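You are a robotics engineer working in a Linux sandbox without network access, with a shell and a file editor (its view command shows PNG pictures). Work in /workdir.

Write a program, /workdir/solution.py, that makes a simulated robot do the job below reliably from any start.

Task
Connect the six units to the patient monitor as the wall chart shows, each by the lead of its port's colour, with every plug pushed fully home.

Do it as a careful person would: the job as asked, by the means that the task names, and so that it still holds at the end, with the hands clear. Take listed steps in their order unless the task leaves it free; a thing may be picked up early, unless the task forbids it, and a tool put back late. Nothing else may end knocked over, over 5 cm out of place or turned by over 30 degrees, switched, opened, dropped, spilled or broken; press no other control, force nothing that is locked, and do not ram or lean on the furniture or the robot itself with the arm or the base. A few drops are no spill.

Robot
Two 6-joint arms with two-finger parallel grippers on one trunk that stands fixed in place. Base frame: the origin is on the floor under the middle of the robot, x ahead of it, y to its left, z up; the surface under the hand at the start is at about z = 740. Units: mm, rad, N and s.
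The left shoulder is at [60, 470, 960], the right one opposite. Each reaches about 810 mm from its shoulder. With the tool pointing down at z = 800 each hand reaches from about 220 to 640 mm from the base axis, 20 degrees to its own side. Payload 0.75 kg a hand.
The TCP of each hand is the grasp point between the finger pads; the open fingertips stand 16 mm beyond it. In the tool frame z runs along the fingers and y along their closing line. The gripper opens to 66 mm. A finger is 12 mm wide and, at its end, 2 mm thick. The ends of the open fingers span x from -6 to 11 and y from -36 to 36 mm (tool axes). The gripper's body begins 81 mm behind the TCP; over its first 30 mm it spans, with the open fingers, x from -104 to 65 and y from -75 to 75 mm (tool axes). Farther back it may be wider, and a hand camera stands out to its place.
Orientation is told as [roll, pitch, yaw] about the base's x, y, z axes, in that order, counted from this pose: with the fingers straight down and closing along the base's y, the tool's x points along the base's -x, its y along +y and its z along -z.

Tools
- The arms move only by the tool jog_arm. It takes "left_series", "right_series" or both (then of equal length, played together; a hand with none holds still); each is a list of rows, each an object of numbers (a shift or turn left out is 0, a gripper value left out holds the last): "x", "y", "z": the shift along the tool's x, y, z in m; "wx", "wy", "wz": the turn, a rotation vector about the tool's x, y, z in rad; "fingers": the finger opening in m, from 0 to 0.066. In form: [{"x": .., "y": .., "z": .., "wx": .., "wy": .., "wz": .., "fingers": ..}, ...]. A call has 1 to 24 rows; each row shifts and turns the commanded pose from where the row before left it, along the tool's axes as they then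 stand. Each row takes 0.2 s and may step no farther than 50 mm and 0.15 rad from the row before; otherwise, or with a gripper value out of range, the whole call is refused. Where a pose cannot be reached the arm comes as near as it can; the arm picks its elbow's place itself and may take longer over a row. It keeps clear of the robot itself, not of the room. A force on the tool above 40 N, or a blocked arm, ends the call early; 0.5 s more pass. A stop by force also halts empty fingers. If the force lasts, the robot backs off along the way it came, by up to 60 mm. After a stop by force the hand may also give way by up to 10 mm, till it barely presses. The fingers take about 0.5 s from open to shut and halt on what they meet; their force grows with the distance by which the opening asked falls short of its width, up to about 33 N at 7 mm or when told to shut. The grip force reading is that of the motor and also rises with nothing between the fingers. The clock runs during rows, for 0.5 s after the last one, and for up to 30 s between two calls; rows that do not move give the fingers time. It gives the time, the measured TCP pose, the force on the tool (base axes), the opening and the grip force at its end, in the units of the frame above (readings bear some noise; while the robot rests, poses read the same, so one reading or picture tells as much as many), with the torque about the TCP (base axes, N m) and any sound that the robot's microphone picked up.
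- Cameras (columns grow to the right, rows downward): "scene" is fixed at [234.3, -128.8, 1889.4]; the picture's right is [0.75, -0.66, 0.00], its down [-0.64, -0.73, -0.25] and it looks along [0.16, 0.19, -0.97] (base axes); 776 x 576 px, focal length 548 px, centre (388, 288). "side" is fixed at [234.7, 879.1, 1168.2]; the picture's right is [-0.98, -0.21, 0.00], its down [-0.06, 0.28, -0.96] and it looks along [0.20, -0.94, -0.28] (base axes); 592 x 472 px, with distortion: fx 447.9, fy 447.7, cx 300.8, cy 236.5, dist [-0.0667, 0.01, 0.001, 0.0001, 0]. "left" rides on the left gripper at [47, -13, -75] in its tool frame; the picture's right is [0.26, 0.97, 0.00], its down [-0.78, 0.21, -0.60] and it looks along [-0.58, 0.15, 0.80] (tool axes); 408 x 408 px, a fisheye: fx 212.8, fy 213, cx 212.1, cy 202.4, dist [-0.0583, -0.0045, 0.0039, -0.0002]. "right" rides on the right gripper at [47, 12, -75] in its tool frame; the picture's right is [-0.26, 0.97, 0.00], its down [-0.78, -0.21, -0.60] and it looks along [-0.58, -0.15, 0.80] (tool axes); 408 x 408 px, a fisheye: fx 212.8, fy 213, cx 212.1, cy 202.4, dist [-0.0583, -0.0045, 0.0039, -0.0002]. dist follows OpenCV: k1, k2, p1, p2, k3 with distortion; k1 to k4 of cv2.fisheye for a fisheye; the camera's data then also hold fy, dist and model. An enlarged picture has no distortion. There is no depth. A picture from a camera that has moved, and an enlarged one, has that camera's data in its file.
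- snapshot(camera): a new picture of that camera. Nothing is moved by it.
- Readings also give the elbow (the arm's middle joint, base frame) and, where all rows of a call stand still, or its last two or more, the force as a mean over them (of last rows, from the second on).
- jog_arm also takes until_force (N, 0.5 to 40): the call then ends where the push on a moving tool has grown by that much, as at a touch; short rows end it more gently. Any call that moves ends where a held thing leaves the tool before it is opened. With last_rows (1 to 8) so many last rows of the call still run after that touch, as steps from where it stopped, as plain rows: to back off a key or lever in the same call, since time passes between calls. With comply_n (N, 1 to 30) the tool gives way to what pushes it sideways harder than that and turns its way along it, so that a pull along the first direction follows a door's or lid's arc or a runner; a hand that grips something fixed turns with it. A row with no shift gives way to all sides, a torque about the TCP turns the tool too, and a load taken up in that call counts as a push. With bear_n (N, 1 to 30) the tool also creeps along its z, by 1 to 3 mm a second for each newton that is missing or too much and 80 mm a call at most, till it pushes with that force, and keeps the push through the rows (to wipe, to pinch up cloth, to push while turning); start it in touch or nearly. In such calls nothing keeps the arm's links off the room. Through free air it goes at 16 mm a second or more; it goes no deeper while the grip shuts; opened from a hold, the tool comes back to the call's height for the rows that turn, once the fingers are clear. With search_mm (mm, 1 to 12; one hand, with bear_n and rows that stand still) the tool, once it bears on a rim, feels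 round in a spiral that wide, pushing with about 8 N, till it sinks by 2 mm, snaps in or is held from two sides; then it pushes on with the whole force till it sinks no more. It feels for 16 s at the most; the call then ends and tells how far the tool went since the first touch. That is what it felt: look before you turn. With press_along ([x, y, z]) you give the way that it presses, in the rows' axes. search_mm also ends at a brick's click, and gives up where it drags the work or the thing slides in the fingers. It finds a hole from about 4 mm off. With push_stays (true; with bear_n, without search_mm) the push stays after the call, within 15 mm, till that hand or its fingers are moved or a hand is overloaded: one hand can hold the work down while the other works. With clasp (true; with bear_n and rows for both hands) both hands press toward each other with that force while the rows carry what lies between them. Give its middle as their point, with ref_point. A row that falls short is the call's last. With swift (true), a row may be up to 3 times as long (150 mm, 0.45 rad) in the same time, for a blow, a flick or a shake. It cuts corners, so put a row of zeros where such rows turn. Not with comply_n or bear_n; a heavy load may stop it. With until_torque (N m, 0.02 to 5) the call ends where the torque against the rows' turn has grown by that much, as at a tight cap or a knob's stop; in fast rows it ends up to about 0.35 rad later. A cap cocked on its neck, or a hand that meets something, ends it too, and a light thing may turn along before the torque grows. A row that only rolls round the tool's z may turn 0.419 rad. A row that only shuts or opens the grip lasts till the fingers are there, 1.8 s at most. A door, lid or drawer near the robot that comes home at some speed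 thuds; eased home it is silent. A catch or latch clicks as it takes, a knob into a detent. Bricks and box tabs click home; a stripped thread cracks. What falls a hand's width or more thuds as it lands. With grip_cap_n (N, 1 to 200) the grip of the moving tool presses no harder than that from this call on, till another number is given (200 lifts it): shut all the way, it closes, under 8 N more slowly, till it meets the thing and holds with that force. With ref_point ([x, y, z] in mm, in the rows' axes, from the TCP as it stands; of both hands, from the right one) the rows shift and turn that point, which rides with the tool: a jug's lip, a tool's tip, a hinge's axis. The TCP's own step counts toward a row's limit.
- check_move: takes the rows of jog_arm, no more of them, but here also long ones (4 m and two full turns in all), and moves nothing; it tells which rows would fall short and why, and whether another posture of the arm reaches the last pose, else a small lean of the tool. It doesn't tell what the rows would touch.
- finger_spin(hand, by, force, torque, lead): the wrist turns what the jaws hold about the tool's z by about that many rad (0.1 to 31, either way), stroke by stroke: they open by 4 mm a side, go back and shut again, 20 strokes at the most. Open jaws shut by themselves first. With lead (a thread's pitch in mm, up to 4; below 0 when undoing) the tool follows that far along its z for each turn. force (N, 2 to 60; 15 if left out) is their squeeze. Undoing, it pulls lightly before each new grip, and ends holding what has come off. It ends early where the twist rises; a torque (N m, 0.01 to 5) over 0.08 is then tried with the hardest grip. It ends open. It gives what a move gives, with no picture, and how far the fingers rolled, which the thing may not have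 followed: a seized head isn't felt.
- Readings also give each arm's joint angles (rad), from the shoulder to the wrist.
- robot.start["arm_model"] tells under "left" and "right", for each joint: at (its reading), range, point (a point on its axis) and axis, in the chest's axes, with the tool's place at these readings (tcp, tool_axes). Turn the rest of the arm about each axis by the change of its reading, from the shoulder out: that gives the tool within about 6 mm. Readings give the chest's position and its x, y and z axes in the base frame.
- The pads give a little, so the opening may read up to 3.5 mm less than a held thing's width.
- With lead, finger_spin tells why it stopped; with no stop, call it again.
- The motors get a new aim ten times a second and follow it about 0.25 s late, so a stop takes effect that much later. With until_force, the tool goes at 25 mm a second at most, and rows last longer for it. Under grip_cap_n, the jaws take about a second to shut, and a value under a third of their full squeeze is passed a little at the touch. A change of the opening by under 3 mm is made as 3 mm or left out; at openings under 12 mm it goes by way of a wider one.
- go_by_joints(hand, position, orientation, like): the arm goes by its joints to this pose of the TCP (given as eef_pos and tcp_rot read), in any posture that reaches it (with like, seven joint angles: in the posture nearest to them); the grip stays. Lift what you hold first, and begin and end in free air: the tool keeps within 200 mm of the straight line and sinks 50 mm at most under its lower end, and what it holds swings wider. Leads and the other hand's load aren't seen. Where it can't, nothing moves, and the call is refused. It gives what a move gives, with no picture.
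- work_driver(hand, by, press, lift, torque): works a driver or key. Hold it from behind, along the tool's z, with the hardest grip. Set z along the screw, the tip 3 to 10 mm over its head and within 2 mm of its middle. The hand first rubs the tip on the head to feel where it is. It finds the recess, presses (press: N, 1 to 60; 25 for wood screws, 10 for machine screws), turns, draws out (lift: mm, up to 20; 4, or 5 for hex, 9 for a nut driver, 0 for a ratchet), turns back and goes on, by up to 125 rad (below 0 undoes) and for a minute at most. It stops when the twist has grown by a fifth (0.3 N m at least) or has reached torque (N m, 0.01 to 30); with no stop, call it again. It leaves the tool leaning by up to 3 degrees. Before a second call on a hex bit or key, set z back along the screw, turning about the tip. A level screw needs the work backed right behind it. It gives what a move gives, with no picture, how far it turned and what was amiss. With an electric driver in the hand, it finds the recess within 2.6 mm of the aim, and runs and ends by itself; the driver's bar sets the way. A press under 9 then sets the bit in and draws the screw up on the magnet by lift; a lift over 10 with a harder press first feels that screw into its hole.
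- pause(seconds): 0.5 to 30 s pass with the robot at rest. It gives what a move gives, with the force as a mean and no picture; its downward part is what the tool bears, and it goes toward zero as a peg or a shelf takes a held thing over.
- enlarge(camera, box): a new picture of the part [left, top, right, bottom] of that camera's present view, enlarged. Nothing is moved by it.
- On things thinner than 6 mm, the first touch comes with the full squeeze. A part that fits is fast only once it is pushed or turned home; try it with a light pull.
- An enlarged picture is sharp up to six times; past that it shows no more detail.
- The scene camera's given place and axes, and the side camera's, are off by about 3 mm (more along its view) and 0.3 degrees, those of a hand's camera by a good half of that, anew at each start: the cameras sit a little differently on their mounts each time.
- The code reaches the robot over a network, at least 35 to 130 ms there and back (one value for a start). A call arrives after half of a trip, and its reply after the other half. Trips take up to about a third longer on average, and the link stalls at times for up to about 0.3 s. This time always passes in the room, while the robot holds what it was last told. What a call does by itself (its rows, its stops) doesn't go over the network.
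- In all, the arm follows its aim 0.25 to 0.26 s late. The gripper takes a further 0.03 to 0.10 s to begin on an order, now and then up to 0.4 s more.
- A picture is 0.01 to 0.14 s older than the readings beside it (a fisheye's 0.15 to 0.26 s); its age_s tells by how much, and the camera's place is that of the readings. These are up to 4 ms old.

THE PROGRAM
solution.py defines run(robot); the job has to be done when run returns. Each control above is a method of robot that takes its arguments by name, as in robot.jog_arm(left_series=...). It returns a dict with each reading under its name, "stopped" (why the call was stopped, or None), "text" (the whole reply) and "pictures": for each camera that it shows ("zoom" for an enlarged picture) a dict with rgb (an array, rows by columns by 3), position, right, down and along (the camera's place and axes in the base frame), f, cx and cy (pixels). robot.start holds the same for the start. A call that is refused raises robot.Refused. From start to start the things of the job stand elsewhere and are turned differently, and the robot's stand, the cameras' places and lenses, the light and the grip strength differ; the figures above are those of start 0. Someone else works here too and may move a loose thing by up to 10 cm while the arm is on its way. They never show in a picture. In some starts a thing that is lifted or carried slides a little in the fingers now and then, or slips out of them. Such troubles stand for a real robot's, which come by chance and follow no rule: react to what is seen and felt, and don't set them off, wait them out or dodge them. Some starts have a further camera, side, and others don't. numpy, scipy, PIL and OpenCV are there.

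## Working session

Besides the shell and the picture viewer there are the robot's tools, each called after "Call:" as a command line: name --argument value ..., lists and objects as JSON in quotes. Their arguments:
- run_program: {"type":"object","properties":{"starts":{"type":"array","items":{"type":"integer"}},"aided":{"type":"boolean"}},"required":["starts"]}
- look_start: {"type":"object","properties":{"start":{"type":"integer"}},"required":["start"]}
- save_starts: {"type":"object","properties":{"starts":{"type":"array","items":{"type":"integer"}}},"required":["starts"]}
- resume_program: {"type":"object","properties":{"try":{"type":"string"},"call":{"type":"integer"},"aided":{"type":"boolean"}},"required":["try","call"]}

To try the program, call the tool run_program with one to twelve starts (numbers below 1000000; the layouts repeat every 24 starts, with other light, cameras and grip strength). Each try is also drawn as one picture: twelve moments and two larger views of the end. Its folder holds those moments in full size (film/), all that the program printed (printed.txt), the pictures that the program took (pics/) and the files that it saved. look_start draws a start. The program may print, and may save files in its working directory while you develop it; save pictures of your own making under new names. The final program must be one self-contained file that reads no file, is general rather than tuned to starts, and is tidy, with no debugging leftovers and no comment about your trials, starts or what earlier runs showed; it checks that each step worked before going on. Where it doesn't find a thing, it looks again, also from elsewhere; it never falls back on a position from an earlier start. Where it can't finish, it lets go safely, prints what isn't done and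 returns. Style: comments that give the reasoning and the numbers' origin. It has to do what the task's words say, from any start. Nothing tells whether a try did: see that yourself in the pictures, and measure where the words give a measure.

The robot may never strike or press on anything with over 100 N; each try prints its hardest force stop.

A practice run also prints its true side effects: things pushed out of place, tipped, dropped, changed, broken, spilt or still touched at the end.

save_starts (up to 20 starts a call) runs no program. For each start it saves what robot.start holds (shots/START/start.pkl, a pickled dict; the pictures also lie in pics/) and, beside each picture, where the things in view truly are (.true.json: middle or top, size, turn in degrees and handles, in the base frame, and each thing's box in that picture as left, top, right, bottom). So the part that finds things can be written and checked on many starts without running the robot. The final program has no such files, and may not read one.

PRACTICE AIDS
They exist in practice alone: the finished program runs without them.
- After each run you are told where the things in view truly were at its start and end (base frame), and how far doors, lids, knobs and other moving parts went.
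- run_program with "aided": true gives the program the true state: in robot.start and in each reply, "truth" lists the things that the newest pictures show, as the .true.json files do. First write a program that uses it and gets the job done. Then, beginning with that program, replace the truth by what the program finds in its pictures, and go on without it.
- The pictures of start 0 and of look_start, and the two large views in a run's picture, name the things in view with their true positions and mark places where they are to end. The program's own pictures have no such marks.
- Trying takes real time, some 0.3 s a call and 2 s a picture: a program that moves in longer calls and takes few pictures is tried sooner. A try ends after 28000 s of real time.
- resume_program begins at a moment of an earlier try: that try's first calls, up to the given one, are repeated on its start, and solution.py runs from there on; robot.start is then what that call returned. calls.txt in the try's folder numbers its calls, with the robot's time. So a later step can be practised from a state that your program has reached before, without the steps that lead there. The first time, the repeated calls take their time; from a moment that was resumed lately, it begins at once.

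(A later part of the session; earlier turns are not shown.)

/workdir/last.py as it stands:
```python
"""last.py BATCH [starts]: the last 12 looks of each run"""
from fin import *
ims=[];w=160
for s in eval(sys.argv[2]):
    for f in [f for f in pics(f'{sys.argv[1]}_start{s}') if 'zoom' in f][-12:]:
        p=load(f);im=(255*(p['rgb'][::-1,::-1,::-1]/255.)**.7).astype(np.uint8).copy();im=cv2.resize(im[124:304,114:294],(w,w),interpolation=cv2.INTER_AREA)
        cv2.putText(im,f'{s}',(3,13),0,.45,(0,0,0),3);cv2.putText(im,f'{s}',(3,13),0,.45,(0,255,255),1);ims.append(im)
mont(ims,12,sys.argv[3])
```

View /workdir/v/l1.png

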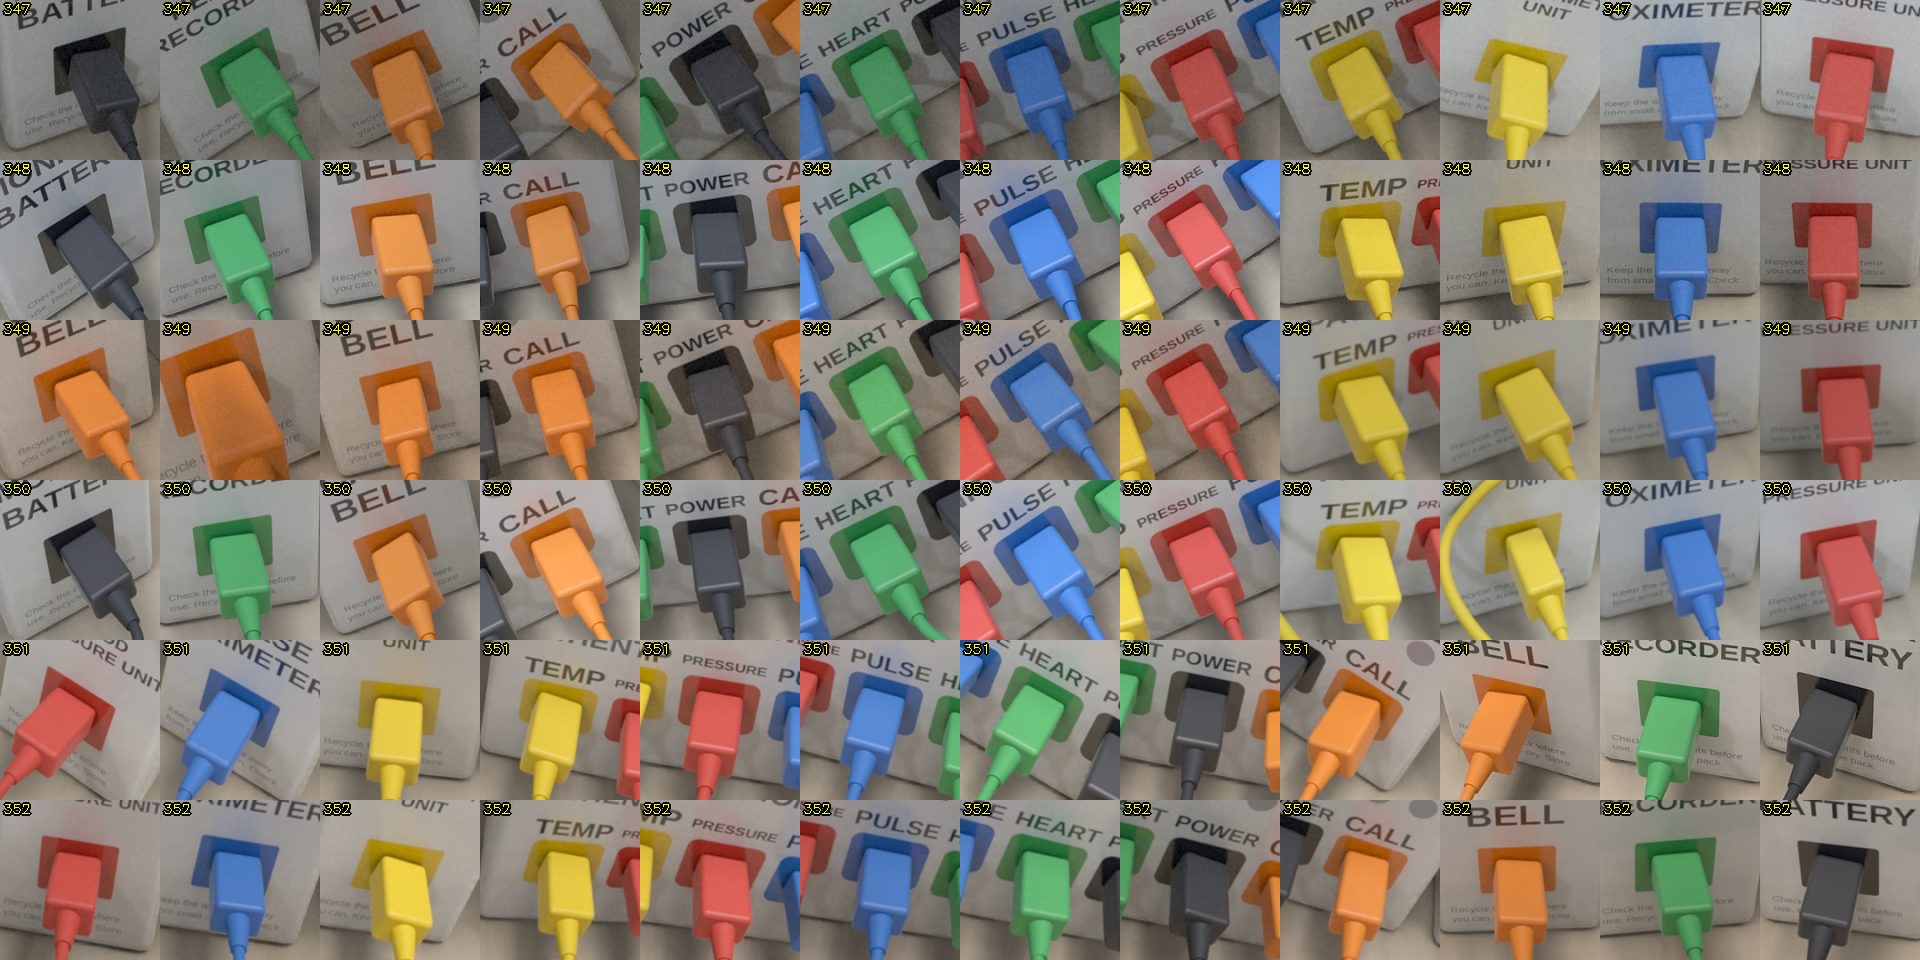

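View /workdir/v/l2.png

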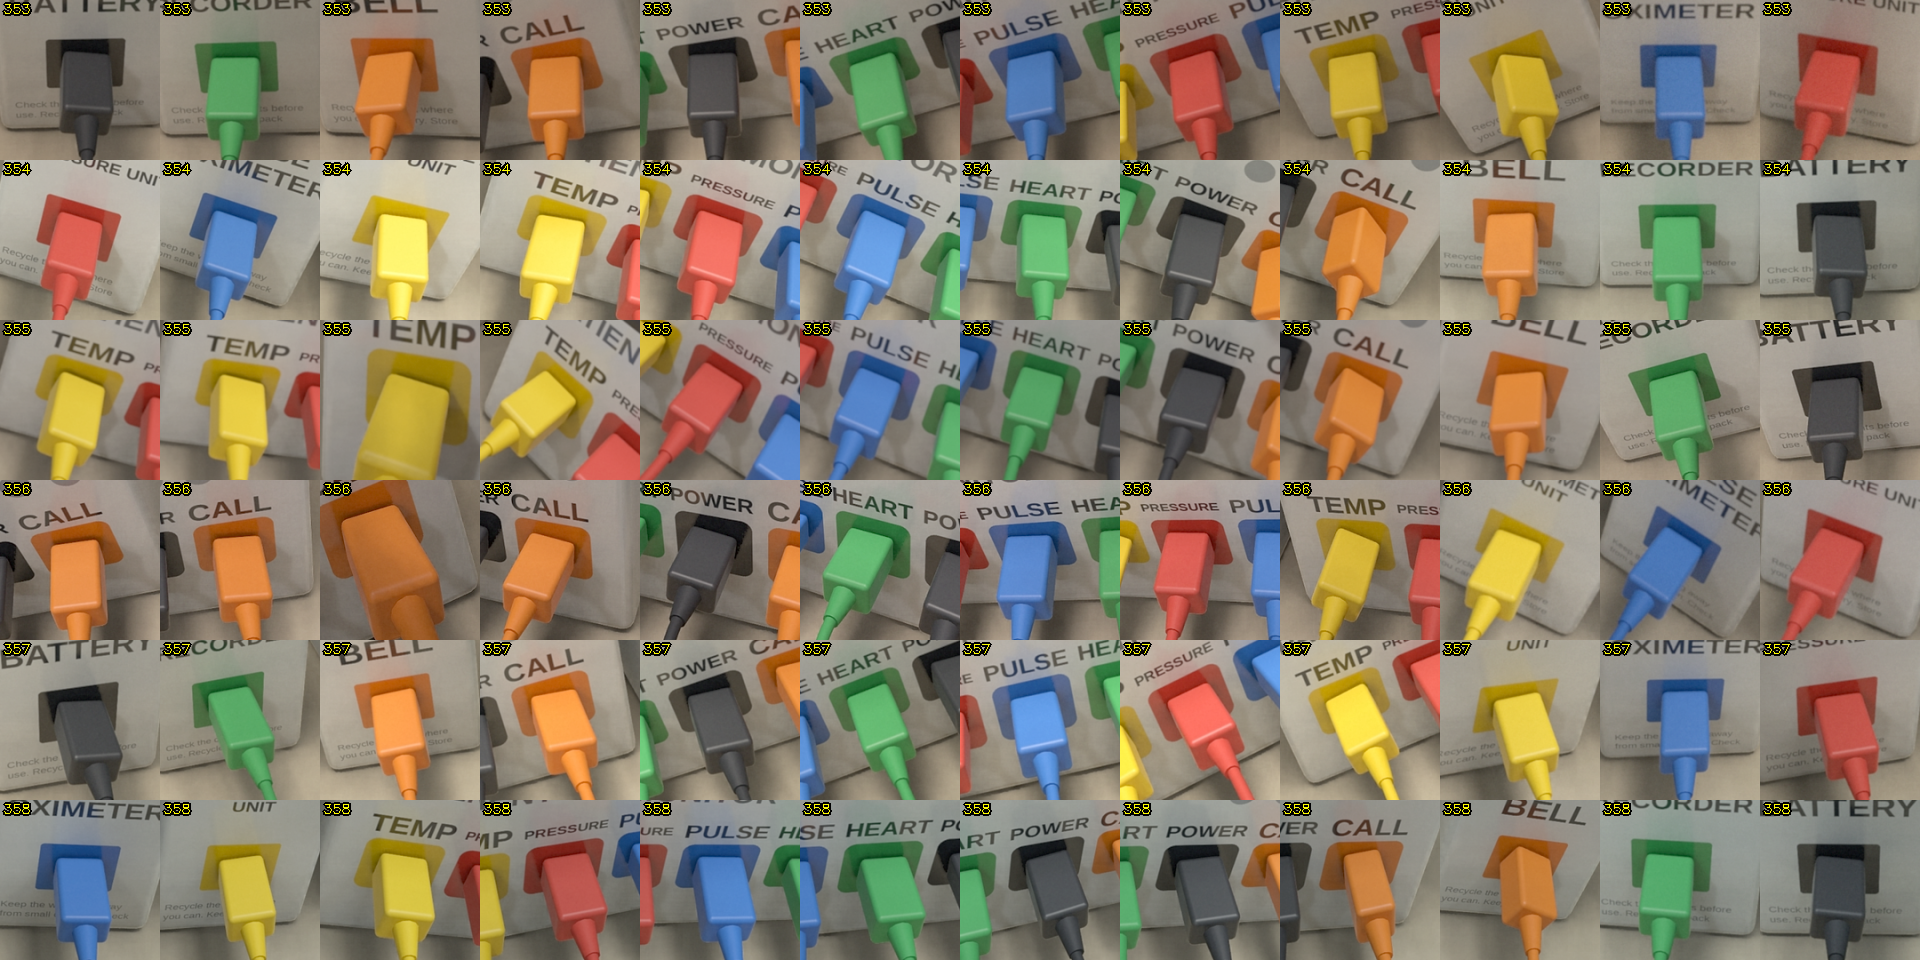

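```bash
cd /workdir && export OMP_NUM_THREADS=1 && sed -e 's/\[-12:\]/[-16:-12]/' -e 's/mont(ims,12/mont(ims,8/' -e 's/w=160/w=200/' last.py > last2.py && python3 last2.py 060 "[349,355,356,358]" v/a.png; cmp solution.py runs/060_start358/solution.py && echo "solution.py is the file that was run"; grep -n "^import\|^from" solution.py; grep -c "fingers shut on" runs/060_start*/printed.txt | tr '\n' ' '
```

```text
solution.py is the file that was run
8:import collections
9:import itertools
11:import cv2
12:import numpy as np
13:from scipy.spatial import ConvexHull
14:from scipy.spatial.transform import Rotation
runs/060_start347/printed.txt:0 runs/060_start348/printed.txt:1 runs/060_start349/printed.txt:0 runs/060_start350/printed.txt:0 runs/060_start351/printed.txt:1 runs/060_start352/printed.txt:2 runs/060_start353/printed.txt:0 runs/060_start354/printed.txt:0 runs/060_start355/printed.txt:0 runs/060_start356/printed.txt:0 runs/060_start357/printed.txt:1 runs/060_start358/printed.txt:0 
```

View /workdir/v/a.png

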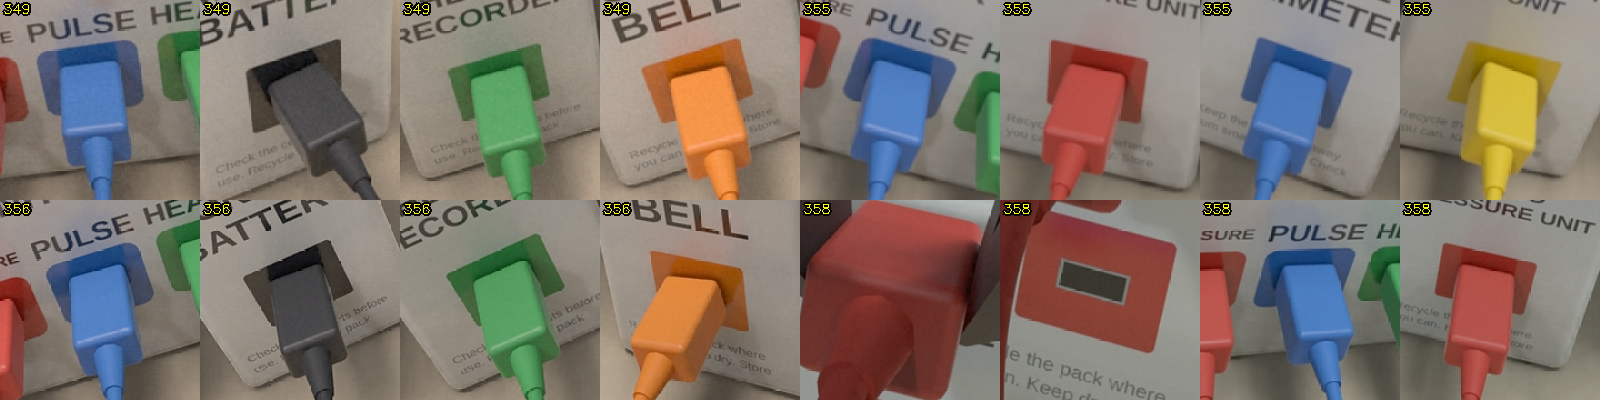

